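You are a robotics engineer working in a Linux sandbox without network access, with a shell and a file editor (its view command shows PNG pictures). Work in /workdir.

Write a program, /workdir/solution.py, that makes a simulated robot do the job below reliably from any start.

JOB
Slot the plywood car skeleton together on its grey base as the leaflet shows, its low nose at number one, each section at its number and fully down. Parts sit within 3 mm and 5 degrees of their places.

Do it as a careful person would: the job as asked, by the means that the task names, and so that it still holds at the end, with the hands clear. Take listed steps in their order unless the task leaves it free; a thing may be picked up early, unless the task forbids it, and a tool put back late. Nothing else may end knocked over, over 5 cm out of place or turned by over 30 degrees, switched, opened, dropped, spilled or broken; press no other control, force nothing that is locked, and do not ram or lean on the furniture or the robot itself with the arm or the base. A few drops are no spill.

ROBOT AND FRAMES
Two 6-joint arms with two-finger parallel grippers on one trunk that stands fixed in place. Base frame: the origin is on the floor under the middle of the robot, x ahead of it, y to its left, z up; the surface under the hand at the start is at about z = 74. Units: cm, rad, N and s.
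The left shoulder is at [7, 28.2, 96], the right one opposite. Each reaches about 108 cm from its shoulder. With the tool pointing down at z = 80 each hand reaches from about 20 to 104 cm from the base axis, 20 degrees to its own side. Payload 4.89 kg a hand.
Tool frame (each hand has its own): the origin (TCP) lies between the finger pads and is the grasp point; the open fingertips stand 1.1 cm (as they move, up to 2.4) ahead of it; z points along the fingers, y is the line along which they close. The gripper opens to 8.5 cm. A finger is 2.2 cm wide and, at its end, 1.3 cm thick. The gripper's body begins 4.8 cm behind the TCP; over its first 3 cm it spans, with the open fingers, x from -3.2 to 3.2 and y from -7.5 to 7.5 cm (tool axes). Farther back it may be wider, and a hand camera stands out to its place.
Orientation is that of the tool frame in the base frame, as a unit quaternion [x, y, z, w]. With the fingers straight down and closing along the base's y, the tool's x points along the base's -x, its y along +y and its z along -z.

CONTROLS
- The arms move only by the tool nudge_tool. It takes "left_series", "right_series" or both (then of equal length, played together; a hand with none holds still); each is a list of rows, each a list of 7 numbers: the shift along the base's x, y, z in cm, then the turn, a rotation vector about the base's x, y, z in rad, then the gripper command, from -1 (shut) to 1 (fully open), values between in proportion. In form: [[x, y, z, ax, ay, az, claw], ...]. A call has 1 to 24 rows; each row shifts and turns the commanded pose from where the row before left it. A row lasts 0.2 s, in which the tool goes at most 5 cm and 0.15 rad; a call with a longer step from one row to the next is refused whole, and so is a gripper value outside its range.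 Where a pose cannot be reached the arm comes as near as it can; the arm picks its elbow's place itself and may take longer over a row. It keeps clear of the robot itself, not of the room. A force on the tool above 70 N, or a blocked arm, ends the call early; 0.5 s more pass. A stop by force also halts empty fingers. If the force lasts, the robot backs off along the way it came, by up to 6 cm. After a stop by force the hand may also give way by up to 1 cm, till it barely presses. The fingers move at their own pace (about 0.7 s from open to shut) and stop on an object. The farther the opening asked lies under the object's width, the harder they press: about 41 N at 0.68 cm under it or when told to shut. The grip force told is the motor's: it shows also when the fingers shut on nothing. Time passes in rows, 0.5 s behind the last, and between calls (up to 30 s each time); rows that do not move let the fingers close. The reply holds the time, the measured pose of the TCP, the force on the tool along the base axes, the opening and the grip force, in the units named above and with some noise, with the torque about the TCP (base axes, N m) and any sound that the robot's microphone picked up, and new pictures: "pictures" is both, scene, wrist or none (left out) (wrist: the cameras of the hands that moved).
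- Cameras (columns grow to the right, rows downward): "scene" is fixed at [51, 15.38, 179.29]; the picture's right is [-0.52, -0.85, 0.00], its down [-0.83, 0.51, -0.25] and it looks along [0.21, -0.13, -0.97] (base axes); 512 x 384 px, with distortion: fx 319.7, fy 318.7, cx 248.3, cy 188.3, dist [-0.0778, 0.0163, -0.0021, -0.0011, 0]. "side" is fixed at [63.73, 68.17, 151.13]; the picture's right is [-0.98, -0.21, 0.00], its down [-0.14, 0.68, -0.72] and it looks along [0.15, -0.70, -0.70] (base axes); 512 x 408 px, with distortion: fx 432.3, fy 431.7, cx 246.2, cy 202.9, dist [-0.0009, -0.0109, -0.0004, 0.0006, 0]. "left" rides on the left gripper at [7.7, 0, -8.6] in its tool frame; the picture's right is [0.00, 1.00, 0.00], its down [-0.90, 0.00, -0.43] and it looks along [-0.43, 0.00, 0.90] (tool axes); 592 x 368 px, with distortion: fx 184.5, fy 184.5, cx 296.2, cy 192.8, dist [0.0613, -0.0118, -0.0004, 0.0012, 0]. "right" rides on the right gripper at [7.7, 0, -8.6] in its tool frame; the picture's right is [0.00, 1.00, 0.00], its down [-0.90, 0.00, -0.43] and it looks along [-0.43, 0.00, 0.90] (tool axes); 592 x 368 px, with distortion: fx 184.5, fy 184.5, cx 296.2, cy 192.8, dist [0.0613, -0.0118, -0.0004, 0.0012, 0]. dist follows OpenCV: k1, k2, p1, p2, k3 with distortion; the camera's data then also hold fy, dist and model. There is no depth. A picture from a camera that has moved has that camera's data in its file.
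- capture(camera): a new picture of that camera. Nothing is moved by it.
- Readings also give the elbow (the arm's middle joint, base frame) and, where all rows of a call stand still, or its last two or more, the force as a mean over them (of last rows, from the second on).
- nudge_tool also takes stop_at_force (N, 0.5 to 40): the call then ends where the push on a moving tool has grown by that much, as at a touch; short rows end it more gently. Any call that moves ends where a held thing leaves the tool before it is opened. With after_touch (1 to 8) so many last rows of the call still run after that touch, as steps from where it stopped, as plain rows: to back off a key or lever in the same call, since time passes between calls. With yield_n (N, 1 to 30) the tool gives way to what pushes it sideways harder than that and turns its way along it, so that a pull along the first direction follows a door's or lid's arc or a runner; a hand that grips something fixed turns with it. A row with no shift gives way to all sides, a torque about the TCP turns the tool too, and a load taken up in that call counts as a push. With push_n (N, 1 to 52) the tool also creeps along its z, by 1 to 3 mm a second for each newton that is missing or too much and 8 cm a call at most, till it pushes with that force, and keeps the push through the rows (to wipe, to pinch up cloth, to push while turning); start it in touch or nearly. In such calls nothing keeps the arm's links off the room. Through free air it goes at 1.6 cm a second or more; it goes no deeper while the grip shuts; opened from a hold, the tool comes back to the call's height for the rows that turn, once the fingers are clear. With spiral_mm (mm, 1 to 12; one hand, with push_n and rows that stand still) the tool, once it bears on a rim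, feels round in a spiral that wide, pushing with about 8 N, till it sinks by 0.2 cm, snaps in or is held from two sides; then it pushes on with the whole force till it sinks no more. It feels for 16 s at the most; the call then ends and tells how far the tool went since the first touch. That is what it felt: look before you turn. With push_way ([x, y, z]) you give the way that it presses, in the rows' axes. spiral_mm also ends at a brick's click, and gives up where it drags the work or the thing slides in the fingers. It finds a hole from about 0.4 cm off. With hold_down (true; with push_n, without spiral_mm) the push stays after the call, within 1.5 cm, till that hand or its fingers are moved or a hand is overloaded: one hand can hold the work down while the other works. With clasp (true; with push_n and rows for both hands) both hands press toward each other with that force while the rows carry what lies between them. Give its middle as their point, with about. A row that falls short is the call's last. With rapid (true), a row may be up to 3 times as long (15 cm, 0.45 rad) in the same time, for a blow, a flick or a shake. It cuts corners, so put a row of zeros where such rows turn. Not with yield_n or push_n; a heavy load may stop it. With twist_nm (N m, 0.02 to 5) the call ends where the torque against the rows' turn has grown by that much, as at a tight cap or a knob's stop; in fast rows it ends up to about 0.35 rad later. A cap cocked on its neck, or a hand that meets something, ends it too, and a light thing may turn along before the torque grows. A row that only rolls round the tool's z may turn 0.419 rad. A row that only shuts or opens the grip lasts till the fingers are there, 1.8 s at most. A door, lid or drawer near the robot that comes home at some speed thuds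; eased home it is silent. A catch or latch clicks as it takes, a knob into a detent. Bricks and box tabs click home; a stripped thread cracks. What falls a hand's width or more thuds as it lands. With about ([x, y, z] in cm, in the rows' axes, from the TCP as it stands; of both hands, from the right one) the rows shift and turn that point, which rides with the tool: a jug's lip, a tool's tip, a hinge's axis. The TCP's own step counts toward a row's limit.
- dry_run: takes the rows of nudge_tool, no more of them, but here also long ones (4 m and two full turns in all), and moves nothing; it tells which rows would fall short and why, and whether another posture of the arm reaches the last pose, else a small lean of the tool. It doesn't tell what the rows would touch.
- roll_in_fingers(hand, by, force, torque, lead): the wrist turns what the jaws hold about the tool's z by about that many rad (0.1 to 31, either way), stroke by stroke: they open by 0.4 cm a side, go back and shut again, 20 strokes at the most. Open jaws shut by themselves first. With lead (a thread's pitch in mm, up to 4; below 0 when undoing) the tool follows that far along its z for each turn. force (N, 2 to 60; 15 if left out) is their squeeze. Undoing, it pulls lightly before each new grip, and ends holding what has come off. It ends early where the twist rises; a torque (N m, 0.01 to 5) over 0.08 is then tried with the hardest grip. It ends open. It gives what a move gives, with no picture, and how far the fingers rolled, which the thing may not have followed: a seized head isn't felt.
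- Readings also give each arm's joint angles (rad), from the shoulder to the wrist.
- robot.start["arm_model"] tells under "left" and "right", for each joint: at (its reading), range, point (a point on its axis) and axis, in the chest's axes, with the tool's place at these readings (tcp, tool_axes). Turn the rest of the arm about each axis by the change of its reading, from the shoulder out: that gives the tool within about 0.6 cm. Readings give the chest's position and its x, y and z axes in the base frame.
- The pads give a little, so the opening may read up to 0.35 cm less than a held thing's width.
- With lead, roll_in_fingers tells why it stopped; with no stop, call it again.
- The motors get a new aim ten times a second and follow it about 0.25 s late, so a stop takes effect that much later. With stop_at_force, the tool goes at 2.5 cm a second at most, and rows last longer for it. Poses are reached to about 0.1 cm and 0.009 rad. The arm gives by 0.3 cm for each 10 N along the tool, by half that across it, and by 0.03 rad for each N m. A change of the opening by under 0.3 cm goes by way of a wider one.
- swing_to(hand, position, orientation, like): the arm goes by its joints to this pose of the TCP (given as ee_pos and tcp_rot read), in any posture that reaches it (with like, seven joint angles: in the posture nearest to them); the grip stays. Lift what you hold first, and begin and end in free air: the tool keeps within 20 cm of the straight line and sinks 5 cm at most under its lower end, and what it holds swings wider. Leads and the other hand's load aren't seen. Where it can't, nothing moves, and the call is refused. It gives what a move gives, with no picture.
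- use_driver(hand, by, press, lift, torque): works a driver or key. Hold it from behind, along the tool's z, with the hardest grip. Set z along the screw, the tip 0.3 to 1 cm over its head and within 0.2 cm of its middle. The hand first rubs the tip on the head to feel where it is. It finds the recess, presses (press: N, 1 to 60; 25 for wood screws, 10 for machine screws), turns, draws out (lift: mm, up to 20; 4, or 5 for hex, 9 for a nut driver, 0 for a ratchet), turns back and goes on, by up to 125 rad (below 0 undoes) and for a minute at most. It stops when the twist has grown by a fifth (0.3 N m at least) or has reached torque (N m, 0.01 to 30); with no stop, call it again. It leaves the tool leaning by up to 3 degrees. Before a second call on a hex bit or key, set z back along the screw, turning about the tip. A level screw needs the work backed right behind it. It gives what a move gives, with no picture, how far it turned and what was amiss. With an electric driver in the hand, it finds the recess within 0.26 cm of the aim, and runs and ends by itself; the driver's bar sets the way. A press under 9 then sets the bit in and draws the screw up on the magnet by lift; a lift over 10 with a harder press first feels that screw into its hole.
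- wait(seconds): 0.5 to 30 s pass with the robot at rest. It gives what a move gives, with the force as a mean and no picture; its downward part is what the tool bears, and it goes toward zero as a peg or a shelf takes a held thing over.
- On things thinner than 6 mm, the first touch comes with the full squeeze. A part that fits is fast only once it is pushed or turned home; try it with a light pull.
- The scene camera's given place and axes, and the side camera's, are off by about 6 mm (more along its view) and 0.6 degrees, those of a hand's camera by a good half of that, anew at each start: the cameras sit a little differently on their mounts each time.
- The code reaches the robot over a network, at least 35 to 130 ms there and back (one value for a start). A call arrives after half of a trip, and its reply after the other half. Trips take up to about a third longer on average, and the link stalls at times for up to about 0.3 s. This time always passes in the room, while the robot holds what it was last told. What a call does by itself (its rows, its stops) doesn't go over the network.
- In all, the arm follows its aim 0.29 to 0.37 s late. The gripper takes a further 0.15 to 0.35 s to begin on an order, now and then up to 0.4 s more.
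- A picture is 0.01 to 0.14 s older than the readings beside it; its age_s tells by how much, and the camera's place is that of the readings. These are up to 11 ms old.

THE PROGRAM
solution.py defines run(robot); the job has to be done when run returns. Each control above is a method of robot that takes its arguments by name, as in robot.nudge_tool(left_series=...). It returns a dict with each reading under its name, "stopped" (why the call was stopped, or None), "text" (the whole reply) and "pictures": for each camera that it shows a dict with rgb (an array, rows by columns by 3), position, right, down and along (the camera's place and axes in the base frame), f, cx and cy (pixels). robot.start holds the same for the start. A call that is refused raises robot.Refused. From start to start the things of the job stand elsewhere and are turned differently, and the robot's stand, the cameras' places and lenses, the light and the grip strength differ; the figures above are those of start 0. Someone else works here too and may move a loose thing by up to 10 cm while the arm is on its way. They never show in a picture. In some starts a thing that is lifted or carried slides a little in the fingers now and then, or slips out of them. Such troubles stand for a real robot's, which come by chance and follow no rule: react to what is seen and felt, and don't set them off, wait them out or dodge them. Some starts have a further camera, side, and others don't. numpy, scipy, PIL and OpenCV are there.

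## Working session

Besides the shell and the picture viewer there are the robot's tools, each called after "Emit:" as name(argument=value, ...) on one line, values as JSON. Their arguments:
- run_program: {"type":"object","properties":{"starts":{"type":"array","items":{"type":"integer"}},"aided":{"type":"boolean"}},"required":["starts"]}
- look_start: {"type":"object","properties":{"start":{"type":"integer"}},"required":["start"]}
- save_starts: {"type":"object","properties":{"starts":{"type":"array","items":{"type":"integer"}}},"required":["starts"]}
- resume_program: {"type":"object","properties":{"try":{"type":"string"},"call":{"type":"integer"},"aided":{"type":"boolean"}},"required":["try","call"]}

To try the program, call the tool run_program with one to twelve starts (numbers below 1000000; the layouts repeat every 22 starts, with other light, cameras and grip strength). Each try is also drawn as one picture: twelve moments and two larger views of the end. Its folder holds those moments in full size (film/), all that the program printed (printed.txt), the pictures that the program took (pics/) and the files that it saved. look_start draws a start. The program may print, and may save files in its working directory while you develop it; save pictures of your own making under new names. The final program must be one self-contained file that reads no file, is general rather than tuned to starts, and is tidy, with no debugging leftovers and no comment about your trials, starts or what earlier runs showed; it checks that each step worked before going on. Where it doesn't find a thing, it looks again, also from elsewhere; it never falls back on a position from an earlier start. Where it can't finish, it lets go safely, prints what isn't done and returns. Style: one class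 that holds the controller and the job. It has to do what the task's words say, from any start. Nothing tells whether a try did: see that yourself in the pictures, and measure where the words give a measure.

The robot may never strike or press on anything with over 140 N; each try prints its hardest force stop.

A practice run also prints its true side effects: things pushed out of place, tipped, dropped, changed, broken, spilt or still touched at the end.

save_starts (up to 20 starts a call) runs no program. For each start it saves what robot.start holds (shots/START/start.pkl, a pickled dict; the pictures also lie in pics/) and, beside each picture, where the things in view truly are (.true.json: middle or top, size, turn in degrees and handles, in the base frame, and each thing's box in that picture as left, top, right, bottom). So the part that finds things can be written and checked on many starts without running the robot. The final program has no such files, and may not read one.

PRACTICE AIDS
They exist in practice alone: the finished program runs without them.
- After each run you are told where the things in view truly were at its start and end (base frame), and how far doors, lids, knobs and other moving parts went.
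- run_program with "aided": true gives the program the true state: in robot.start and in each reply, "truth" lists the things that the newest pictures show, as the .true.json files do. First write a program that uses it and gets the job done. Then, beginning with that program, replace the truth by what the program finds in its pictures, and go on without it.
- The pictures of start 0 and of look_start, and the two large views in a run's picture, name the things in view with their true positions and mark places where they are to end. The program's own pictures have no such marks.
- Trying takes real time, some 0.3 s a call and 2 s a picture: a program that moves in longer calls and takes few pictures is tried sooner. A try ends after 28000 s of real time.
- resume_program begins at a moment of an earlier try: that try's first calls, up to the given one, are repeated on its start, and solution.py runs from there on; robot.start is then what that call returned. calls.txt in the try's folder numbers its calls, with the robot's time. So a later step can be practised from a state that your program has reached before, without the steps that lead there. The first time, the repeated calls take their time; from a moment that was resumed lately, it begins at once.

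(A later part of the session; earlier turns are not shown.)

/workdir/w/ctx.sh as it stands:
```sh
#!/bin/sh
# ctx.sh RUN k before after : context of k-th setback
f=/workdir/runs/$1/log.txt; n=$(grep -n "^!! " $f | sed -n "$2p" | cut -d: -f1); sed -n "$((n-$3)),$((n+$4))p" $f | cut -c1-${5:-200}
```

Emit:
run_program(starts=[0,2,6,7,8,9,10,11,12,13,14,19])

```text
start 0: the program ran to its end; ended at 1725 s after 706 calls; force stops 0; side effects: bk wheel3 on the floor; picture: runs/027_start0/film.png
truly, at the start (base frame, cm): wooden wheel disc middle [65.5, -23.4, 77.5], turned -131.0 degrees; wooden wheel disc middle [75.5, -35.8, 74.7], turned 178.0 degrees; wooden wheel disc middle [93.9, -26.0, 77.5], turned 57.0 degrees; wooden wheel disc middle [91.1, -35.2, 76.7], turned 86.0 degrees; plywood side profile middle [87.1, 0.5, 80.7], turned -90.0 degrees; plywood side profile middle [92.6, 0.5, 80.7], turned -90.0 degrees; plywood section middle [69.7, 29.5, 77.6], turned -90.0 degrees; plywood section middle [79.1, 29.5, 78.1], turned -90.0 degrees; plywood section middle [93.2, 29.5, 79.4], turned -90.0 degrees; plywood section middle [83.8, 29.5, 80.1], turned -90.0 degrees; plywood section middle [88.5, 29.5, 79.9], turned -90.0 degrees; plywood section middle [74.4, 29.5, 79.5], turned -90.0 degrees; plywood section middle [65.0, 29.5, 78.7], turned -90.0 degrees; grey skeleton base middle [72.0, 0.5, 76.7], turned -90.0 degrees; skeleton project board middle [79.1, 4.0, 75.7], turned -90.0 degrees
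truly, at the end (base frame, cm): wooden wheel disc middle [79.0, -9.8, 78.7], turned -90.0 degrees; wooden wheel disc middle [111.5, -33.4, 76.7], turned 179.0 degrees; wooden wheel disc middle [78.9, 11.2, 78.7], turned -90.0 degrees; wooden wheel disc middle [75.6, -59.4, 0.7], turned -81.0 degrees; plywood side profile middle [75.5, 0.8, 81.9], turned -90.0 degrees; plywood side profile middle [69.5, 0.8, 81.9], turned -90.0 degrees; plywood section middle [69.4, 29.7, 77.6], turned -90.0 degrees; plywood section middle [78.8, 29.7, 78.1], turned -90.0 degrees; plywood section middle [92.9, 29.7, 79.4], turned -90.0 degrees; plywood section middle [83.5, 29.7, 80.1], turned -90.0 degrees; plywood section middle [88.2, 29.7, 79.9], turned -90.0 degrees; plywood section middle [74.1, 29.7, 79.5], turned -90.0 degrees; plywood section middle [64.7, 29.7, 78.7], turned -90.0 degrees
calls | 706 | time | 1725.0 | place_plate ('it did not pass the stops') | place_plate ('it did not pass the stops') | place_plate ('it did not pass the stops') | place_plate ('it did not come free') | place_wheel ('it slipped out of the fingers') | place_wheel ('it slipped out of the fingers') | place_wheel ('it slipped out of the fingers') | place_wheel ('no wheel was found within reach') | place_wheel ('no wheel was found within reach') | place_wheel ('no wheel was found within reach')

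start 2: the program ran to its end; ended at 813 s after 369 calls; force stops 0; side effects: none; picture: runs/027_start2/film.png
truly, at the start (base frame, cm): wooden wheel disc middle [68.1, -35.6, 76.7], turned -170.0 degrees; wooden wheel disc middle [94.1, -24.2, 77.5], turned -50.0 degrees; wooden wheel disc middle [86.4, -35.2, 76.7], turned 90.0 degrees; wooden wheel disc middle [61.9, -35.9, 76.7], turned 65.0 degrees; plywood side profile middle [87.1, 0.5, 80.7], turned -90.0 degrees; plywood side profile middle [92.6, 0.5, 80.7], turned -90.0 degrees; plywood section middle [69.7, 29.5, 77.6], turned -90.0 degrees; plywood section middle [79.1, 29.5, 78.1], turned -90.0 degrees; plywood section middle [93.2, 29.5, 79.4], turned -90.0 degrees; plywood section middle [83.8, 29.5, 80.1], turned -90.0 degrees; plywood section middle [88.5, 29.5, 79.9], turned -90.0 degrees; plywood section middle [74.4, 29.5, 79.5], turned -90.0 degrees; plywood section middle [65.0, 29.5, 78.7], turned -90.0 degrees; grey skeleton base middle [72.0, 0.5, 76.7], turned -90.0 degrees; skeleton project board middle [79.1, 4.0, 75.7], turned -90.0 degrees
truly, at the end (base frame, cm): wooden wheel disc middle [68.1, -35.6, 76.7], turned -170.0 degrees; wooden wheel disc middle [92.3, -24.5, 77.5], turned -51.0 degrees; wooden wheel disc middle [86.4, -35.2, 76.7], turned 90.0 degrees; wooden wheel disc middle [61.9, -35.9, 76.7], turned 65.0 degrees; plywood side profile middle [74.3, 0.4, 81.9], turned -91.0 degrees; plywood side profile middle [85.2, 0.6, 77.6], turned -91.0 degrees; plywood section middle [68.6, 29.5, 77.6], turned -91.0 degrees; plywood section middle [78.0, 29.4, 78.1], turned -91.0 degrees; plywood section middle [92.1, 29.2, 79.4], turned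 -91.0 degrees; plywood section middle [82.7, 29.3, 80.1], turned -91.0 degrees; plywood section middle [87.1, 29.3, 80.0], turned -91.0 degrees; plywood section middle [73.3, 29.5, 79.5], turned -91.0 degrees; plywood section middle [63.9, 29.6, 78.7], turned -91.0 degrees
Not done: the near side profile is not in place. Last try: it did not pass the stops.
Not done: the far front wheel is not in place.
Not done: the far rear wheel is not in place.
Not done: the near front wheel is not in place.
Not done: the near rear wheel is not in place.
calls | 369 | time | 812.5 | place_plate ('it did not pass the stops') | place_plate ('it did not pass the stops') | place_plate ('it did not pass the stops') | place_plate ('it did not pass the stops') | place_plate ('it did not pass the stops') | place_plate ('it did not pass the stops') | place_plate ('it did not pass the stops') | place_plate ('it did not pass the stops') | place_plate ('it did not pass the stops') | place_plate ('it did not pass the stops')

start 6: the program ran to its end; ended at 777 s after 323 calls; force stops 0; side effects: none; picture: runs/027_start6/film.png
truly, at the start (base frame, cm): wooden wheel disc middle [64.4, -18.0, 77.5], turned 16.0 degrees; wooden wheel disc middle [75.1, -30.1, 74.7], turned -18.0 degrees; wooden wheel disc middle [94.4, -21.9, 77.5], turned -71.0 degrees; wooden wheel disc middle [88.0, -19.2, 77.5], turned 78.0 degrees; plywood side profile middle [87.1, 5.5, 80.7], turned -90.0 degrees; plywood side profile middle [92.6, 5.5, 80.7], turned -90.0 degrees; plywood section middle [69.7, 34.5, 77.6], turned -90.0 degrees; plywood section middle [79.1, 34.5, 78.1], turned -90.0 degrees; plywood section middle [93.2, 34.5, 79.4], turned -90.0 degrees; plywood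 section middle [83.8, 34.5, 80.1], turned -90.0 degrees; plywood section middle [88.5, 34.5, 79.9], turned -90.0 degrees; plywood section middle [74.4, 34.5, 79.5], turned -90.0 degrees; plywood section middle [65.0, 34.5, 78.7], turned -90.0 degrees; grey skeleton base middle [72.0, 5.5, 76.7], turned -90.0 degrees; skeleton project board middle [79.1, 9.0, 75.7], turned -90.0 degrees
truly, at the end (base frame, cm): wooden wheel disc middle [78.9, -4.8, 78.7], turned -90.0 degrees; wooden wheel disc middle [66.1, 16.2, 78.7], turned 89.0 degrees; wooden wheel disc middle [66.1, -4.8, 78.7], turned -89.0 degrees; wooden wheel disc middle [78.9, 16.1, 78.7], turned -90.0 degrees; plywood side profile middle [75.5, 5.6, 81.9], turned -90.0 degrees; plywood side profile middle [69.5, 5.7, 81.9], turned -90.0 degrees; plywood section middle [69.3, 34.6, 77.6], turned -90.0 degrees; plywood section middle [78.7, 34.6, 78.1], turned -90.0 degrees; plywood section middle [92.8, 34.5, 79.4], turned -90.0 degrees; plywood section middle [83.4, 34.5, 80.1], turned -90.0 degrees; plywood section middle [88.1, 34.5, 79.9], turned -90.0 degrees; plywood section middle [74.0, 34.6, 79.5], turned -90.0 degrees; plywood section middle [64.6, 34.6, 78.7], turned -90.0 degrees
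calls | 323 | time | 777.1 | place_plate ('it did not pass the stops') | place_plate ('it did not pass the stops') | place_plate ('it did not pass the stops') | place_wheel ('it slipped out of the fingers') | place_wheel ('it slipped out of the fingers')

start 7: the program ran to its end; ended at 1217 s after 494 calls; force stops 0; side effects: none; picture: runs/027_start7/film.png
truly, at the start (base frame, cm): wooden wheel disc middle [79.1, -40.3, 76.7], turned -60.0 degrees; wooden wheel disc middle [102.2, -29.4, 76.7], turned 91.0 degrees; wooden wheel disc middle [67.9, -39.3, 76.7], turned -118.0 degrees; wooden wheel disc middle [70.4, -30.7, 77.5], turned 149.0 degrees; plywood side profile middle [87.1, -4.5, 80.7], turned -90.0 degrees; plywood side profile middle [92.6, -4.5, 80.7], turned -90.0 degrees; plywood section middle [69.7, 24.5, 77.6], turned -90.0 degrees; plywood section middle [79.1, 24.5, 78.1], turned -90.0 degrees; plywood section middle [93.2, 24.5, 79.4], turned -90.0 degrees; plywood section middle [83.8, 24.5, 80.1], turned -90.0 degrees; plywood section middle [88.5, 24.5, 79.9], turned -90.0 degrees; plywood section middle [74.4, 24.5, 79.5], turned -90.0 degrees; plywood section middle [65.0, 24.5, 78.7], turned -90.0 degrees; grey skeleton base middle [72.0, -4.5, 76.7], turned -90.0 degrees; skeleton project board middle [79.1, -1.0, 75.7], turned -90.0 degrees
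truly, at the end (base frame, cm): wooden wheel disc middle [66.6, 9.0, 78.7], turned -92.0 degrees; wooden wheel disc middle [67.1, -15.2, 78.7], turned 66.0 degrees; wooden wheel disc middle [78.8, -12.5, 78.7], turned 87.0 degrees; wooden wheel disc middle [79.4, 8.6, 78.7], turned -92.0 degrees; plywood side profile middle [75.7, -1.8, 81.9], turned -92.0 degrees; plywood side profile middle [69.7, -1.7, 81.9], turned -92.0 degrees; plywood section middle [70.3, 27.3, 77.6], turned -92.0 degrees; plywood section middle [79.7, 27.0, 78.1], turned -92.0 degrees; plywood section middle [93.8, 26.7, 79.4], turned -92.0 degrees; plywood section middle [84.4, 26.9, 80.1], turned -92.0 degrees; plywood section middle [89.1, 26.8, 79.9], turned -92.0 degrees; plywood section middle [75.0, 27.2, 79.5], turned -92.0 degrees; plywood section middle [65.6, 27.4, 78.7], turned -92.0 degrees
calls | 494 | time | 1216.7 | place_plate ('it did not pass the stops') | place_plate ('it did not pass the stops') | place_plate ('it did not pass the stops') | place_plate ('it did not come free') | place_wheel ('it slipped out of the fingers') | place_wheel ('it met something on its way down') | place_wheel ('it met something on its way down') | place_wheel ('it slipped out of the fingers') | place_wheel ('no wheel was found within reach') | place_wheel ('no wheel was found within reach')

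start 8: the program ran to its end; ended at 819 s after 365 calls; force stops 0; side effects: none; picture: runs/027_start8/film.png
truly, at the start (base frame, cm): wooden wheel disc middle [60.0, -32.6, 76.7], turned -78.0 degrees; wooden wheel disc middle [79.3, -33.7, 77.5], turned -4.0 degrees; wooden wheel disc middle [102.3, -24.8, 74.7], turned -106.0 degrees; wooden wheel disc middle [90.1, 1.2, 77.5], turned -92.0 degrees; plywood side profile middle [87.1, -4.5, 80.7], turned -90.0 degrees; plywood side profile middle [92.6, -4.5, 80.7], turned -90.0 degrees; plywood section middle [69.7, 24.5, 77.6], turned -90.0 degrees; plywood section middle [79.1, 24.5, 78.1], turned -90.0 degrees; plywood section middle [93.2, 24.5, 79.4], turned -90.0 degrees; plywood section middle [83.8, 24.5, 80.1], turned -90.0 degrees; plywood section middle [88.5, 24.5, 79.9], turned -90.0 degrees; plywood section middle [74.4, 24.5, 79.5], turned -90.0 degrees; plywood section middle [65.0, 24.5, 78.7], turned -90.0 degrees; grey skeleton base middle [72.0, -4.5, 76.7], turned -90.0 degrees; skeleton project board middle [79.1, -1.0, 75.7], turned -90.0 degrees
truly, at the end (base frame, cm): wooden wheel disc middle [58.9, -31.4, 76.7], turned -91.0 degrees; wooden wheel disc middle [77.9, -33.9, 77.5], turned -5.0 degrees; wooden wheel disc middle [102.3, -24.8, 74.7], turned -106.0 degrees; wooden wheel disc middle [85.5, 1.0, 75.5], turned -85.0 degrees; plywood side profile middle [74.2, -4.6, 81.9], turned -91.0 degrees; plywood side profile middle [85.1, -5.0, 77.6], turned -92.0 degrees; plywood section middle [68.7, 24.5, 77.6], turned -91.0 degrees; plywood section middle [78.1, 24.3, 78.1], turned -91.0 degrees; plywood section middle [92.2, 24.0, 79.4],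 turned -91.0 degrees; plywood section middle [82.8, 24.2, 80.1], turned -91.0 degrees; plywood section middle [87.5, 24.1, 79.9], turned -91.0 degrees; plywood section middle [73.4, 24.4, 79.5], turned -91.0 degrees; plywood section middle [64.0, 24.6, 78.7], turned -91.0 degrees
Not done: the near side profile is not in place. Last try: it did not pass the stops.
Not done: the far front wheel is not in place.
Not done: the far rear wheel is not in place.
Not done: the near front wheel is not in place.
Not done: the near rear wheel is not in place.
calls | 365 | time | 818.4 | place_plate ('it did not pass the stops') | place_plate ('it did not pass the stops') | place_plate ('it did not pass the stops') | place_plate ('it did not pass the stops') | place_plate ('it did not pass the stops') | place_plate ('it did not pass the stops') | place_plate ('it did not pass the stops') | place_plate ('it did not pass the stops') | place_plate ('it did not pass the stops') | place_plate ('it did not pass the stops')

start 9: the program ran to its end; ended at 850 s after 348 calls; force stops 0; side effects: none; picture: runs/027_start9/film.png
truly, at the start (base frame, cm): wooden wheel disc middle [62.6, -23.4, 77.5], turned -26.0 degrees; wooden wheel disc middle [78.2, -23.0, 77.5], turned 178.0 degrees; wooden wheel disc middle [80.9, -36.4, 76.7], turned -43.0 degrees; wooden wheel disc middle [97.5, -17.4, 76.7], turned -78.0 degrees; plywood side profile middle [87.1, 0.5, 80.7], turned -90.0 degrees; plywood side profile middle [92.6, 0.5, 80.7], turned -90.0 degrees; plywood section middle [69.7, 29.5, 77.6], turned -90.0 degrees; plywood section middle [79.1, 29.5, 78.1], turned -90.0 degrees; plywood section middle [93.2, 29.5, 79.4], turned -90.0 degrees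; plywood section middle [83.8, 29.5, 80.1], turned -90.0 degrees; plywood section middle [88.5, 29.5, 79.9], turned -90.0 degrees; plywood section middle [74.4, 29.5, 79.5], turned -90.0 degrees; plywood section middle [65.0, 29.5, 78.7], turned -90.0 degrees; grey skeleton base middle [72.0, 0.5, 76.7], turned -90.0 degrees; skeleton project board middle [79.1, 4.0, 75.7], turned -90.0 degrees
truly, at the end (base frame, cm): wooden wheel disc middle [62.0, -23.4, 77.5], turned -26.0 degrees; wooden wheel disc middle [77.6, -23.0, 77.5], turned 178.0 degrees; wooden wheel disc middle [80.9, -36.4, 76.7], turned -43.0 degrees; wooden wheel disc middle [97.5, -17.4, 76.7], turned -78.0 degrees; plywood side profile middle [74.9, 0.5, 81.9], turned -90.0 degrees; plywood side profile middle [80.3, 1.2, 77.9], turned -90.0 degrees; plywood section middle [68.9, 29.5, 77.6], turned -90.0 degrees; plywood section middle [78.3, 29.5, 78.1], turned -90.0 degrees; plywood section middle [92.2, 29.5, 79.5], turned -90.0 degrees; plywood section middle [82.7, 29.5, 80.1], turned -90.0 degrees; plywood section middle [87.4, 29.5, 80.0], turned -90.0 degrees; plywood section middle [73.3, 29.5, 79.6], turned -90.0 degrees; plywood section middle [64.0, 29.5, 78.7], turned -90.0 degrees
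Not done: the near side profile is not in place. Last try: it was not found.
Not done: the far front wheel is not in place.
Not done: the far rear wheel is not in place.
Not done: the near front wheel is not in place.
Not done: the near rear wheel is not in place.
calls | 348 | time | 849.7 | place_plate ('it did not pass the stops') | place_plate ('it did not pass the stops') | place_plate ('it did not pass the stops') | place_plate ('it did not pass the stops') | place_plate ('it did not pass the stops') | place_plate ('it did not pass the stops') | place_plate ('it slipped out of the fingers')

start 10: the program ran to its end; ended at 1076 s after 485 calls; force stops 0; side effects: none; picture: runs/027_start10/film.png
truly, at the start (base frame, cm): wooden wheel disc middle [83.9, -15.9, 77.5], turned -107.0 degrees; wooden wheel disc middle [71.7, -22.7, 77.5], turned -56.0 degrees; wooden wheel disc middle [101.8, -19.3, 76.7], turned -115.0 degrees; wooden wheel disc middle [91.8, -20.5, 77.5], turned 104.0 degrees; plywood side profile middle [87.1, 0.5, 80.7], turned -90.0 degrees; plywood side profile middle [92.6, 0.5, 80.7], turned -90.0 degrees; plywood section middle [69.7, 29.5, 77.6], turned -90.0 degrees; plywood section middle [79.1, 29.5, 78.1], turned -90.0 degrees; plywood section middle [93.2, 29.5, 79.4], turned -90.0 degrees; plywood section middle [83.8, 29.5, 80.1], turned -90.0 degrees; plywood section middle [88.5, 29.5, 79.9], turned -90.0 degrees; plywood section middle [74.4, 29.5, 79.5], turned -90.0 degrees; plywood section middle [65.0, 29.5, 78.7], turned -90.0 degrees; grey skeleton base middle [72.0, 0.5, 76.7], turned -90.0 degrees; skeleton project board middle [79.1, 4.0, 75.7], turned -90.0 degrees
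truly, at the end (base frame, cm): wooden wheel disc middle [66.3, 9.6, 78.7], turned 89.0 degrees; wooden wheel disc middle [65.9, -11.4, 78.7], turned -91.0 degrees; wooden wheel disc middle [78.8, -11.6, 78.7], turned 89.0 degrees; wooden wheel disc middle [79.1, 9.3, 78.7], turned -91.0 degrees; plywood side profile middle [75.5, -1.0, 81.9], turned -91.0 degrees; plywood side profile middle [69.5, -0.9, 81.9], turned -91.0 degrees; plywood section middle [69.7, 28.1, 77.6], turned -91.0 degrees; plywood section middle [79.2, 28.0, 78.1], turned -91.0 degrees; plywood section middle [93.2, 27.8, 79.4], turned -91.0 degrees; plywood section middle [83.8, 27.9, 80.1], turned -91.0 degrees; plywood section middle [88.5, 27.9, 79.9], turned -91.0 degrees; plywood section middle [74.5, 28.0, 79.5], turned -91.0 degrees; plywood section middle [65.0, 28.2, 78.7], turned -91.0 degrees
calls | 485 | time | 1076.1 | place_plate ('it did not pass the stops') | place_plate ('it did not pass the stops') | place_plate ('it did not pass the stops') | place_plate ('it did not pass the stops') | place_plate ('it does not sit in its place') | place_wheel ('it slipped out of the fingers') | place_wheel ('it slipped out of the fingers') | place_wheel ('it slipped out of the fingers') | place_wheel ('it met something on its way down') | place_wheel ('it met something on its way down')

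start 11: the program ran to its end; ended at 814 s after 342 calls; force stops 0; side effects: none; picture: runs/027_start11/film.png
truly, at the start (base frame, cm): wooden wheel disc middle [94.1, -33.6, 77.5], turned 3.0 degrees; wooden wheel disc middle [66.7, -31.0, 77.5], turned 12.0 degrees; wooden wheel disc middle [79.2, -35.5, 77.5], turned -109.0 degrees; wooden wheel disc middle [96.1, -17.7, 77.5], turned 76.0 degrees; plywood side profile middle [87.1, -9.5, 80.7], turned -90.0 degrees; plywood side profile middle [92.6, -9.5, 80.7], turned -90.0 degrees; plywood section middle [69.7, 19.5, 77.6], turned -90.0 degrees; plywood section middle [79.1, 19.5, 78.1], turned -90.0 degrees; plywood section middle [93.2, 19.5, 79.4], turned -90.0 degrees; plywood section middle [83.8, 19.5, 80.1], turned -90.0 degrees; plywood section middle [88.5, 19.5, 79.9], turned -90.0 degrees; plywood section middle [74.4, 19.5, 79.5], turned -90.0 degrees; plywood section middle [65.0, 19.5, 78.7], turned -90.0 degrees; grey skeleton base middle [72.0, -9.5, 76.7], turned -90.0 degrees; skeleton project board middle [79.1, -6.0, 75.7], turned -90.0 degrees
truly, at the end (base frame, cm): wooden wheel disc middle [65.8, 0.9, 78.7], turned 89.0 degrees; wooden wheel disc middle [78.1, -20.3, 78.7], turned 89.0 degrees; wooden wheel disc middle [78.6, 0.6, 78.7], turned -92.0 degrees; wooden wheel disc middle [65.3, -20.1, 78.7], turned -91.0 degrees; plywood side profile middle [74.9, -9.8, 81.9], turned -91.0 degrees; plywood side profile middle [68.9, -9.6, 81.9], turned -91.0 degrees; plywood section middle [69.4, 19.4, 77.6], turned -92.0 degrees; plywood section middle [78.8, 19.1, 78.1], turned -92.0 degrees; plywood section middle [92.9, 18.8, 79.4], turned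 -92.0 degrees; plywood section middle [83.5, 19.0, 80.1], turned -92.0 degrees; plywood section middle [88.2, 18.9, 79.9], turned -92.0 degrees; plywood section middle [74.1, 19.3, 79.5], turned -91.0 degrees; plywood section middle [64.7, 19.5, 78.7], turned -91.0 degrees
calls | 342 | time | 813.7 | place_wheel ('it slipped out of the fingers') | place_wheel ('it slipped out of the fingers') | place_wheel ('it slipped out of the fingers') | place_wheel ('it slipped out of the fingers') | place_wheel ('it did not go down')

start 12: the program ran to its end; ended at 963 s after 422 calls; force stops 0; side effects: none; picture: runs/027_start12/film.png
truly, at the start (base frame, cm): wooden wheel disc middle [92.3, -35.6, 76.7], turned 1.0 degrees; wooden wheel disc middle [82.3, -14.8, 77.5], turned 103.0 degrees; wooden wheel disc middle [93.9, -29.1, 77.5], turned 46.0 degrees; wooden wheel disc middle [71.1, -35.3, 76.7], turned 49.0 degrees; plywood side profile middle [87.1, 0.5, 80.7], turned -90.0 degrees; plywood side profile middle [92.6, 0.5, 80.7], turned -90.0 degrees; plywood section middle [69.7, 29.5, 77.6], turned -90.0 degrees; plywood section middle [79.1, 29.5, 78.1], turned -90.0 degrees; plywood section middle [93.2, 29.5, 79.4], turned -90.0 degrees; plywood section middle [83.8, 29.5, 80.1], turned -90.0 degrees; plywood section middle [88.5, 29.5, 79.9], turned -90.0 degrees; plywood section middle [74.4, 29.5, 79.5], turned -90.0 degrees; plywood section middle [65.0, 29.5, 78.7], turned -90.0 degrees; grey skeleton base middle [72.0, 0.5, 76.7], turned -90.0 degrees; skeleton project board middle [79.1, 4.0, 75.7], turned -90.0 degrees
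truly, at the end (base frame, cm): wooden wheel disc middle [66.1, -9.1, 78.7], turned -91.0 degrees; wooden wheel disc middle [78.8, -9.1, 78.7], turned 89.0 degrees; wooden wheel disc middle [79.0, 11.9, 78.7], turned -90.0 degrees; wooden wheel disc middle [66.2, 11.9, 78.7], turned 90.0 degrees; plywood side profile middle [75.5, 1.3, 81.9], turned -90.0 degrees; plywood side profile middle [69.5, 1.4, 81.9], turned -90.0 degrees; plywood section middle [69.5, 30.3, 77.6], turned -90.0 degrees; plywood section middle [78.9, 30.3, 78.1], turned -90.0 degrees; plywood section middle [93.0, 30.2, 79.4], turned -90.0 degrees; plywood section middle [83.6, 30.3, 80.1], turned -90.0 degrees; plywood section middle [88.3, 30.2, 79.9], turned -90.0 degrees; plywood section middle [74.2, 30.3, 79.5], turned -90.0 degrees; plywood section middle [64.8, 30.4, 78.7], turned -90.0 degrees
calls | 422 | time | 963.0 | place_plate ('it did not pass the stops') | place_plate ('it did not pass the stops') | place_plate ('it did not pass the stops') | place_plate ('it does not sit in its place') | place_wheel ('it slipped out of the fingers') | place_wheel ('it slipped out of the fingers') | place_wheel ('it slipped out of the fingers') | place_wheel ('it slipped out of the fingers')

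start 13: the program ran to its end; ended at 2087 s after 897 calls; force stops 0; side effects: none; picture: runs/027_start13/film.png
truly, at the start (base frame, cm): wooden wheel disc middle [69.2, -21.1, 77.5], turned -16.0 degrees; wooden wheel disc middle [93.2, -34.6, 76.7], turned -142.0 degrees; wooden wheel disc middle [84.0, -35.3, 76.7], turned -96.0 degrees; wooden wheel disc middle [80.1, -28.5, 77.5], turned 68.0 degrees; plywood side profile middle [87.1, 0.5, 80.7], turned -90.0 degrees; plywood side profile middle [92.6, 0.5, 80.7], turned -90.0 degrees; plywood section middle [69.7, 29.5, 77.6], turned -90.0 degrees; plywood section middle [79.1, 29.5, 78.1], turned -90.0 degrees; plywood section middle [93.2, 29.5, 79.4], turned -90.0 degrees; plywood section middle [83.8, 29.5, 80.1], turned -90.0 degrees; plywood section middle [88.5, 29.5, 79.9], turned -90.0 degrees; plywood section middle [74.4, 29.5, 79.5], turned -90.0 degrees; plywood section middle [65.0, 29.5, 78.7], turned -90.0 degrees; grey skeleton base middle [72.0, 0.5, 76.7], turned -90.0 degrees
truly, at the end (base frame, cm): wooden wheel disc middle [64.1, 10.2, 78.7], turned 91.0 degrees; wooden wheel disc middle [76.9, 10.4, 78.7], turned -89.0 degrees; wooden wheel disc middle [64.5, -10.8, 78.7], turned -89.0 degrees; wooden wheel disc middle [77.3, -15.3, 78.7], turned -85.0 degrees; plywood side profile middle [73.7, -0.1, 81.9], turned -89.0 degrees; plywood side profile middle [67.7, -0.2, 81.9], turned -89.0 degrees; plywood section middle [67.0, 28.7, 77.6], turned -89.0 degrees; plywood section middle [76.4, 28.9, 78.1], turned -89.0 degrees; plywood section middle [90.5, 29.2, 79.4], turned -89.0 degrees; plywood section middle [80.8, 29.1, 80.1], turned -89.0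 degrees; plywood section middle [85.8, 29.1, 79.9], turned -89.0 degrees; plywood section middle [71.7, 28.8, 79.5], turned -89.0 degrees; plywood section middle [62.3, 28.6, 78.7], turned -89.0 degrees
calls | 897 | time | 2087.1 | place_plate ('it slipped out of the fingers') | place_plate ('it did not pass the stops') | place_plate ('it did not come free') | place_plate ('it slipped out of the fingers') | place_plate ('it did not pass the stops') | place_plate ('it did not pass the stops') | place_plate ('it did not pass the stops') | place_plate ('it does not sit in its place') | place_wheel ('it slipped out of the fingers') | place_wheel ('it slipped out of the fingers')

start 14: the program ran to its end; ended at 1615 s after 681 calls; force stops 0; side effects: none; picture: runs/027_start14/film.png
truly, at the start (base frame, cm): wooden wheel disc middle [70.2, -43.3, 76.7], turned 55.0 degrees; wooden wheel disc middle [102.6, -22.2, 76.7], turned 40.0 degrees; wooden wheel disc middle [59.8, -13.3, 76.7], turned -88.0 degrees; wooden wheel disc middle [103.0, -32.1, 76.7], turned 5.0 degrees; plywood side profile middle [87.1, -9.5, 80.7], turned -90.0 degrees; plywood side profile middle [92.6, -9.5, 80.7], turned -90.0 degrees; plywood section middle [69.7, 19.5, 77.6], turned -90.0 degrees; plywood section middle [79.1, 19.5, 78.1], turned -90.0 degrees; plywood section middle [93.2, 19.5, 79.4], turned -90.0 degrees; plywood section middle [83.8, 19.5, 80.1], turned -90.0 degrees; plywood section middle [88.5, 19.5, 79.9], turned -90.0 degrees; plywood section middle [74.4, 19.5, 79.5], turned -90.0 degrees; plywood section middle [65.0, 19.5, 78.7], turned -90.0 degrees; grey skeleton base middle [72.0, -9.5, 76.7], turned -90.0 degrees; skeleton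 project board middle [79.1, -6.0, 75.7], turned -90.0 degrees
truly, at the end (base frame, cm): wooden wheel disc middle [79.1, 0.7, 78.7], turned 90.0 degrees; wooden wheel disc middle [102.6, -22.2, 76.7], turned 40.0 degrees; wooden wheel disc middle [78.9, -20.4, 78.7], turned -91.0 degrees; wooden wheel disc middle [66.3, 0.7, 78.7], turned 90.0 degrees; plywood side profile middle [75.5, -9.9, 81.9], turned -90.0 degrees; plywood side profile middle [69.5, -9.8, 81.9], turned -90.0 degrees; plywood section middle [69.6, 19.2, 77.6], turned -90.0 degrees; plywood section middle [79.0, 19.1, 78.1], turned -90.0 degrees; plywood section middle [93.1, 19.1, 79.4], turned -90.0 degrees; plywood section middle [83.7, 19.1, 80.1], turned -90.0 degrees; plywood section middle [88.4, 19.1, 79.9], turned -90.0 degrees; plywood section middle [74.3, 19.1, 79.5], turned -90.0 degrees; plywood section middle [64.9, 19.2, 78.7], turned -90.0 degrees
truly, parts that move: blue mailer right front ear turns from 90 (shut) to 0 (open) degrees: -0 at the start, -0 to -0 on the way, -0 at the end
calls | 681 | time | 1615.2 | place_plate ('it did not pass the stops') | place_plate ('it did not pass the stops') | place_plate ('it did not pass the stops') | place_plate ('it did not come free') | place_plate ('it did not come free') | place_plate ('it does not sit in its place') | place_wheel ('it slipped out of the fingers') | place_wheel ('it slipped out of the fingers') | place_wheel ('it does not sit in its pocket') | place_wheel ('it slipped out of the fingers')

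start 19: the program ran to its end; ended at 1615 s after 633 calls; force stops 0; side effects: none; picture: runs/027_start19/film.png
truly, at the start (base frame, cm): wooden wheel disc middle [64.2, -34.8, 76.7], turned 16.0 degrees; wooden wheel disc middle [72.7, -28.9, 77.5], turned 89.0 degrees; wooden wheel disc middle [101.1, -28.0, 76.7], turned -86.0 degrees; wooden wheel disc middle [82.6, -34.3, 76.7], turned 26.0 degrees; plywood side profile middle [87.1, 0.5, 80.7], turned -90.0 degrees; plywood side profile middle [92.6, 0.5, 80.7], turned -90.0 degrees; plywood section middle [69.7, 29.5, 77.6], turned -90.0 degrees; plywood section middle [79.1, 29.5, 78.1], turned -90.0 degrees; plywood section middle [93.2, 29.5, 79.4], turned -90.0 degrees; plywood section middle [83.8, 29.5, 80.1], turned -90.0 degrees; plywood section middle [88.5, 29.5, 79.9], turned -90.0 degrees; plywood section middle [74.4, 29.5, 79.5], turned -90.0 degrees; plywood section middle [65.0, 29.5, 78.7], turned -90.0 degrees; grey skeleton base middle [72.0, 0.5, 76.7], turned -90.0 degrees; skeleton project board middle [79.1, 4.0, 75.7], turned -90.0 degrees
truly, at the end (base frame, cm): wooden wheel disc middle [79.0, 10.1, 78.7], turned -90.0 degrees; wooden wheel disc middle [66.1, -10.7, 78.7], turned 89.0 degrees; wooden wheel disc middle [101.2, -27.6, 76.7], turned -86.0 degrees; wooden wheel disc middle [66.3, 10.2, 78.7], turned -90.0 degrees; plywood side profile middle [75.6, -0.3, 81.9], turned -91.0 degrees; plywood side profile middle [69.5, -0.2, 81.9], turned -91.0 degrees; plywood section middle [69.6, 28.8, 77.6], turned -91.0 degrees; plywood section middle [79.0, 29.1, 78.1], turned -91.0 degrees; plywood section middle [93.1, 28.6, 79.4], turned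 -90.0 degrees; plywood section middle [83.7, 28.7, 80.1], turned -91.0 degrees; plywood section middle [88.4, 28.6, 79.9], turned -90.0 degrees; plywood section middle [74.1, 28.7, 79.6], turned -91.0 degrees; plywood section middle [64.9, 28.8, 78.7], turned -91.0 degrees
calls | 633 | time | 1615.2 | place_plate ('it did not pass the stops') | place_plate ('it did not pass the stops') | place_plate ('it did not pass the stops') | place_plate ('it did not come free') | place_plate ('it slipped out of the fingers') | place_plate ('it did not come free') | place_wheel ('it slipped out of the fingers') | place_wheel ('it slipped out of the fingers') | place_wheel ('it met something on its way down') | place_wheel ('it met something on its way down')
```

```bash
cd /workdir && w/ctx.sh 027_start2 1 32 1 210; echo; grep -n "== place_plate the near" -A32 runs/026_start2/log.txt | cut -c1-200 | head -40
```

```text
   fit_plate the far side profile share [0.78 0.72] moved [-0.09  0.08  0.08] [-0.04  0.17 -0.03] misfit 0.15 at [ 3.92 -0.09  0.08] x[0.0, 1.0, -0.0] y[-1.0, 0.0, -0.0] z[-0.0, 0.0, 1.0]
   fit_plate the far side profile share [0.78 0.72] moved [-0.09  0.08 -0.81] [-0.03  0.17 -0.02] misfit 0.82 at [ 3.92 -0.09  0.09] x[0.0, 1.0, -0.0] y[-1.0, 0.0, -0.0] z[-0.0, 0.0, 1.0]
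   fit_plate the far side profile share [0.81 0.38] moved [-0.08  0.07  0.41] [-0.41  0.07 -0.07] misfit 0.43 at [ 3.93 -0.08  2.21] x[0.0, 1.0, -0.0] y[-1.0, 0.0, -0.01] z[-0.01, 0.0, 1.0]
== place_plate the near side profile
   plan_plate (1s) cost=2.5 width=0.4 gape=1.1 hand=left grip [ 3.95  0.   10.47] [-0.77  0.   -0.64]
#63 t123 R n13 d[ -8.55 -46.41   5.64] r0.878 g8.5  -> [-20.13 -46.46  26.24] F[0.3, 0.6, -1.1] T[-0.03, 0.01, 0.02] o8.51 0.0N
#64 t126 L n8 d[16.71  1.75  1.97] r0.701 g1.1  -> [20.65  4.08 16.34] F[0.3, 0.3, 0.2] T[-0.03, -0.05, -0.01] o1.07 0.2N
#65 capture left
   fit_standing the near side profile share [0.95] moved [ 0.01 -0.03  0.  ] [ 0.    0.   -0.16] misfit 0.03 at [20.61  0.03 -1.2 ] x[0.0, 1.0, 0.0] y[-1.0, 0.0, 0.0] z[0.0, 0.0, 1.0]
#66 t128 L n9 d[-0.03 -0.11 -4.26] r0.000 g1.1 {'stop_at_force': 5} -> [20.61  3.88 12.  ] F[0.2, -0.3, 0.1] T[0.02, -0.01, 0.0] o1.07 0.1N
#67 t130 L n6 d[ 0.02  0.09 -2.72] r0.000 g1.1 {'stop_at_force': 5} -> [20.56  3.92  9.3 ] F[0.0, -0.6, -0.6] T[0.02, 0.01, -0.04] o1.07 0.0N
#68 t132 L n1 d[0. 0. 0.] r0.000 g0.0  -> [20.6   3.93  9.31] F[0.55, -0.07, 0.36] T[0.01, -0.01, 0.06] o0.4 26.5N
#69 t134 L n6 d[0.  0.  2.8] r0.000 g0.0 {'stop_at_force': 15} -> [20.59  4.03 12.05] F[-0.7, 1.1, -1.1] T[-0.01, 0.02, -0.01] o0.4 26.5N
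#70 t142 L n15 d[-22.59  -0.09   3.06] r0.004 g0.0 {'stop_at_force': 5} -> [ 3.93  4.05 15.32] F[0.0, 0.0, -0.4] T[0.02, 0.02, 0.01] o0.4 26.4N stopped in row 12 (left hand): the force on the tool changed by as
#71 t155 L n15 d[-5.93 -0.14  4.79] r0.006 g0.0 {'stop_at_force': 5} -> [-1.98  3.8  20.07] F[1.1, -0.6, -0.3] T[0.03, -0.01, 0.03] o0.4 26.4N
#72 t158 R n13 d[ 2.72 46.52 -5.86] r0.872 g8.5  -> [-17.54   0.1   20.42] F[0.0, 0.2, 0.2] T[-0.01, 0.0, 0.03] o8.51 0.1N
#73 capture right
   fit_facing the near side profile share [0.86] moved [-0.01 -0.   -0.01] [-0.   -0.08  0.  ] misfit 0.03 at [-2.03 -0.11  9.55] x[0.0, 1.0, 0.0] y[-1.0, 0.0, 0.0] z[0.0, -0.0, 1.0]
     base in that view [0.97] [-0.48 -0.02] -0.11
#74 t161 L n5 d[ 0.03  0.11 -4.95] r0.000 g0.0 {'stop_at_force': 5} -> [-1.92  3.85 15.2 ] F[0.8, -0.6, -0.8] T[0.04, 0.03, 0.0] o0.4 26.4N
#75 t163 L n4 d[-0.03  0.07 -1.58] r0.000 g0.0 {'stop_at_force': 5} -> [-1.99  3.97 13.58] F[0.1, 0.4, -1.6] T[0.04, -0.01, 0.0] o0.4 26.3N
#76 capture right
   fit_facing the near side profile share [0.73] moved [ 0.01  0.   -0.01] [ 0.   -0.06  0.  ] misfit 0.01 at [-2.04  0.06  3.05] x[0.0, 1.0, 0.0] y[-1.0, 0.0, 0.0] z[0.0, -0.0, 1.0]
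     base in that view [0.97] [-0.48 -0.01] -0.10
#77 t164 L n1 d[ 0.04 -0.06  0.05] r0.000 g0.0 {'stop_at_force': 5} -> [-2.    3.94 13.67] F[0.3, -0.1, -1.0] T[0.04, 0.0, -0.02] o0.4 26.3N
#78 t165 L n1 d[ 0.05 -0.07 -0.03] r0.000 g0.0 {'stop_at_force': 5} -> [-1.91  3.82 13.64] F[0.0, -0.3, -1.0] T[0.03, 0.01, 0.02] o0.4 26.3N
#79 t166 L n3 d[ 0.   0.  -0.3] r0.000 g0.0  -> [-1.93  3.83 13.31] F[0.21, -0.08, -0.67] T[0.04, 0.03, -0.01] o0.4 26.8N
#80 t168 L n3 d[ 0.   0.  -0.3] r0.000 g0.0  -> [-1.88  3.8  13.09] F[0.13, -0.33, 1.18] T[-0.29, -0.05, 0.02] o0.4 26.8N
#81 t169 L n3 d[ 0.   0.  -0.3] r0.000 g0.0  -> [-1.86  3.81 13.08] F[-0.42, -0.77, 9.21] T[0.1, 0.08, 0.01] o0.4 26.7N
#82 t170 L n1 d[-0.   -0.11  0.3 ] r0.000 g0.0  -> [-1.87  3.81 13.09] F[0.6, 1.4, 2.7] T[-0.06, -0.02, 0.01] o0.4 26.7N
#83 t172 L n3 d[ 0.   0.  -0.3] r0.000 g0.0  -> [-1.87  3.8  13.08] F[-0.43, 1.32, 9.19] T[0.09, 0.01, 0.01] o0.4 26.2N
#84 t173 L n3 d[-0.   -0.06 -0.3 ] r0.000 g0.0  -> [-1.85  3.8  13.08] F[-0.89, 1.42, 15.82] T[0.04, 0.13, 0.01] o0.4 26.7N
!! place_plate RuntimeError('it did not pass the stops')
== place_plate the near side profile

104:== place_plate the near side profile
105-   plan_plate (1s) cost=2.5 width=0.4 gape=1.1 hand=left grip [ 3.95  0.   10.47] [-0.77  0.   -0.64]
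106-#59 t119 R n13 d[ -8.52 -46.43   5.61] r0.867 g8.5  -> [-19.87 -46.56  26.17] F[0.3, 0.2, 1.1] T[0.0, 0.02, 0.04] o8.51 0.0N
107-#60 t122 L n7 d[16.75  1.3   1.83] r0.696 g1.1  -> [20.81  3.94 16.24] F[0.4, -0.2, 0.9] T[-0.01, -0.02, -0.02] o1.07 0.1N
108-#61 capture left
109-   fit_standing the near side profile share [0.94] moved [ 0.03 -0.05  0.  ] [ 0.    0.   -0.14] misfit 0.06 at [20.64  0.03 -1.2 ] x[0.0, 1.0, 0.0] y[-1.0, 0.0, 0.0] z[0.0, 0.0, 1.0]
110-#62 t124 L n9 d[-0.18  0.02 -4.15] r0.000 g1.1 {'stop_at_force': 5} -> [20.52  3.87 12.1 ] F[0.0, 0.8, 0.1] T[-0.03, -0.01, -0.01] o1.07 0.0N
111-#63 t126 L n6 d[ 0.11  0.1  -2.81] r0.000 g1.1 {'stop_at_force': 5} -> [20.6   4.04  9.2 ] F[-0.1, 0.6, 0.4] T[-0.03, 0.0, 0.02] o1.07 0.1N
112-#64 t128 L n1 d[0. 0. 0.] r0.000 g0.0  -> [20.64  4.01  9.18] F[-0.17, 0.15, 0.19] T[0.05, 0.02, -0.07] o0.38 26.6N
113-#65 t130 L n6 d[0.  0.  2.8] r0.000 g0.0 {'stop_at_force': 15} -> [20.65  4.   12.15] F[0.3, -0.2, -0.7] T[0.05, 0.0, 0.01] o0.38 26.4N
114-#66 t135 L n21 d[-22.65   0.03   2.84] r0.009 g0.0  -> [-1.98  3.96 14.89] F[0.6, 0.9, -0.9] T[0.05, 0.01, -0.01] o0.38 26.9N
115-#67 t138 R n13 d[ 2.46 46.54 -5.78] r0.865 g8.5  -> [-17.67  -0.04  20.28] F[0.2, 0.8, -0.6] T[0.0, -0.01, 0.0] o8.51 0.1N
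116-#68 capture right
117-   fit_facing the near side profile share [0.79] moved [-0.09 -0.    0.  ] [ 0.   0.2 -0. ] misfit 0.08 at [-2.   -0.09  4.52] x[0.0, 1.0, -0.0] y[-1.0, 0.0, 0.0] z[0.0, 0.0, 1.0]
118-     base in that view [0.97] [-0.05 -0.03] 0.02
119-#69 t140 L n3 d[ 0.    0.09 -1.42] r0.000 g0.0 {'stop_at_force': 5} -> [-2.02  4.09 13.5 ] F[0.8, -0.4, -1.5] T[0.08, -0.01, -0.04] o0.38 26.9N
120-#70 capture right
121-   fit_facing the near side profile share [0.74] moved [-0.    0.   -0.03] [ 0.   -0.07  0.  ] misfit 0.04 at [-2.04  0.01  3.1 ] x[0.0, 1.0, -0.0] y[-1.0, 0.0, 0.0] z[0.0, 0.0, 1.0]
122-     base in that view [0.97] [-0.05 -0.03] 0.01
123-#71 t141 L n3 d[ 0.   0.  -0.3] r0.000 g0.0  -> [-2.07  4.01 13.15] F[-0.22, 0.17, -0.83] T[0.04, 0.01, -0.03] o0.38 27.0N
124-#72 t143 L n3 d[ 0.   0.  -0.3] r0.000 g0.0  -> [-1.95  3.97 12.84] F[-0.13, 0.22, -0.72] T[0.06, 0.02, 0.03] o0.38 26.7N
125-#73 t144 L n3 d[ 0.   0.  -0.3] r0.000 g0.0  -> [-1.98  3.98 12.67] F[-0.85, -0.09, 1.27] T[0.21, 0.1, 0.11] o0.38 26.8N
126-#74 t146 L n3 d[-0.02 -0.1  -0.3 ] r0.000 g0.0  -> [-2.02  3.99 12.3 ] F[-0.78, -0.22, -0.19] T[0.14, 0.14, 0.14] o0.38 25.9N
127-#75 t147 L n3 d[-0.02  0.   -0.3 ] r0.000 g0.0  -> [-2.03  3.99 12.05] F[-1.25, 1.08, 0.19] T[-0.01, 0.05, 0.17] o0.38 25.8N
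128-#76 t148 L n3 d[-0.03  0.03 -0.3 ] r0.000 g0.0  -> [-2.12  4.09 11.82] F[0.31, 1.69, 1.81] T[-0.28, -0.06, 0.15] o0.38 27.1N
129-#77 t150 L n3 d[ 0.    0.15 -0.3 ] r0.000 g0.0  -> [-2.09  4.22 11.52] F[0.12, 2.12, 1.84] T[-0.3, -0.01, 0.19] o0.38 26.2N
130-#78 t151 L n3 d[ 0.    0.   -1.19] r0.000 g0.0 {'stop_at_force': 5} -> [-2.07  4.28 11.14] F[-0.7, 2.4, 0.9] T[-0.21, 0.03, 0.1] o0.38 26.8N stopped in row 3 (left hand): the force on the tool cha
131-#79 t152 L n1 d[0. 0. 0.] r0.000 g1.1  -> [-2.06  4.14 11.13] F[-0.17, 1.2, 0.76] T[0.0, 0.0, 0.0] o1.08 0.0N
132-#80 t154 L n3 d[0. 0. 3.] r0.000 g1.1  -> [-2.13  4.07 14.04] F[0.2, 0.1, 1.6] T[0.03, 0.0, 0.0] o1.08 0.0N
133-#81 capture left
134-#82 capture right
135-   fit_plate the near side profile share [0.83 0.69] moved [-0.13  0.12  0.05] [ 0.27  0.24 -0.11] misfit 0.16 at [-2.12 -0.13  0.05] x[0.0, 1.0, -0.0] y[-1.0, 0.0, 0.0] z[0.0, 0.0, 1.0]
136-   fit_plate the near side profile share [0.83 0.68] moved [-0.13  0.13 -0.84] [ 0.29  0.25 -0.11] misfit 0.85 at [-2.13 -0.13  0.06] x[0.0, 1.0, -0.0] y[-1.0, 0.0, 0.0] z[0.0, 0.0, 1.0]
```

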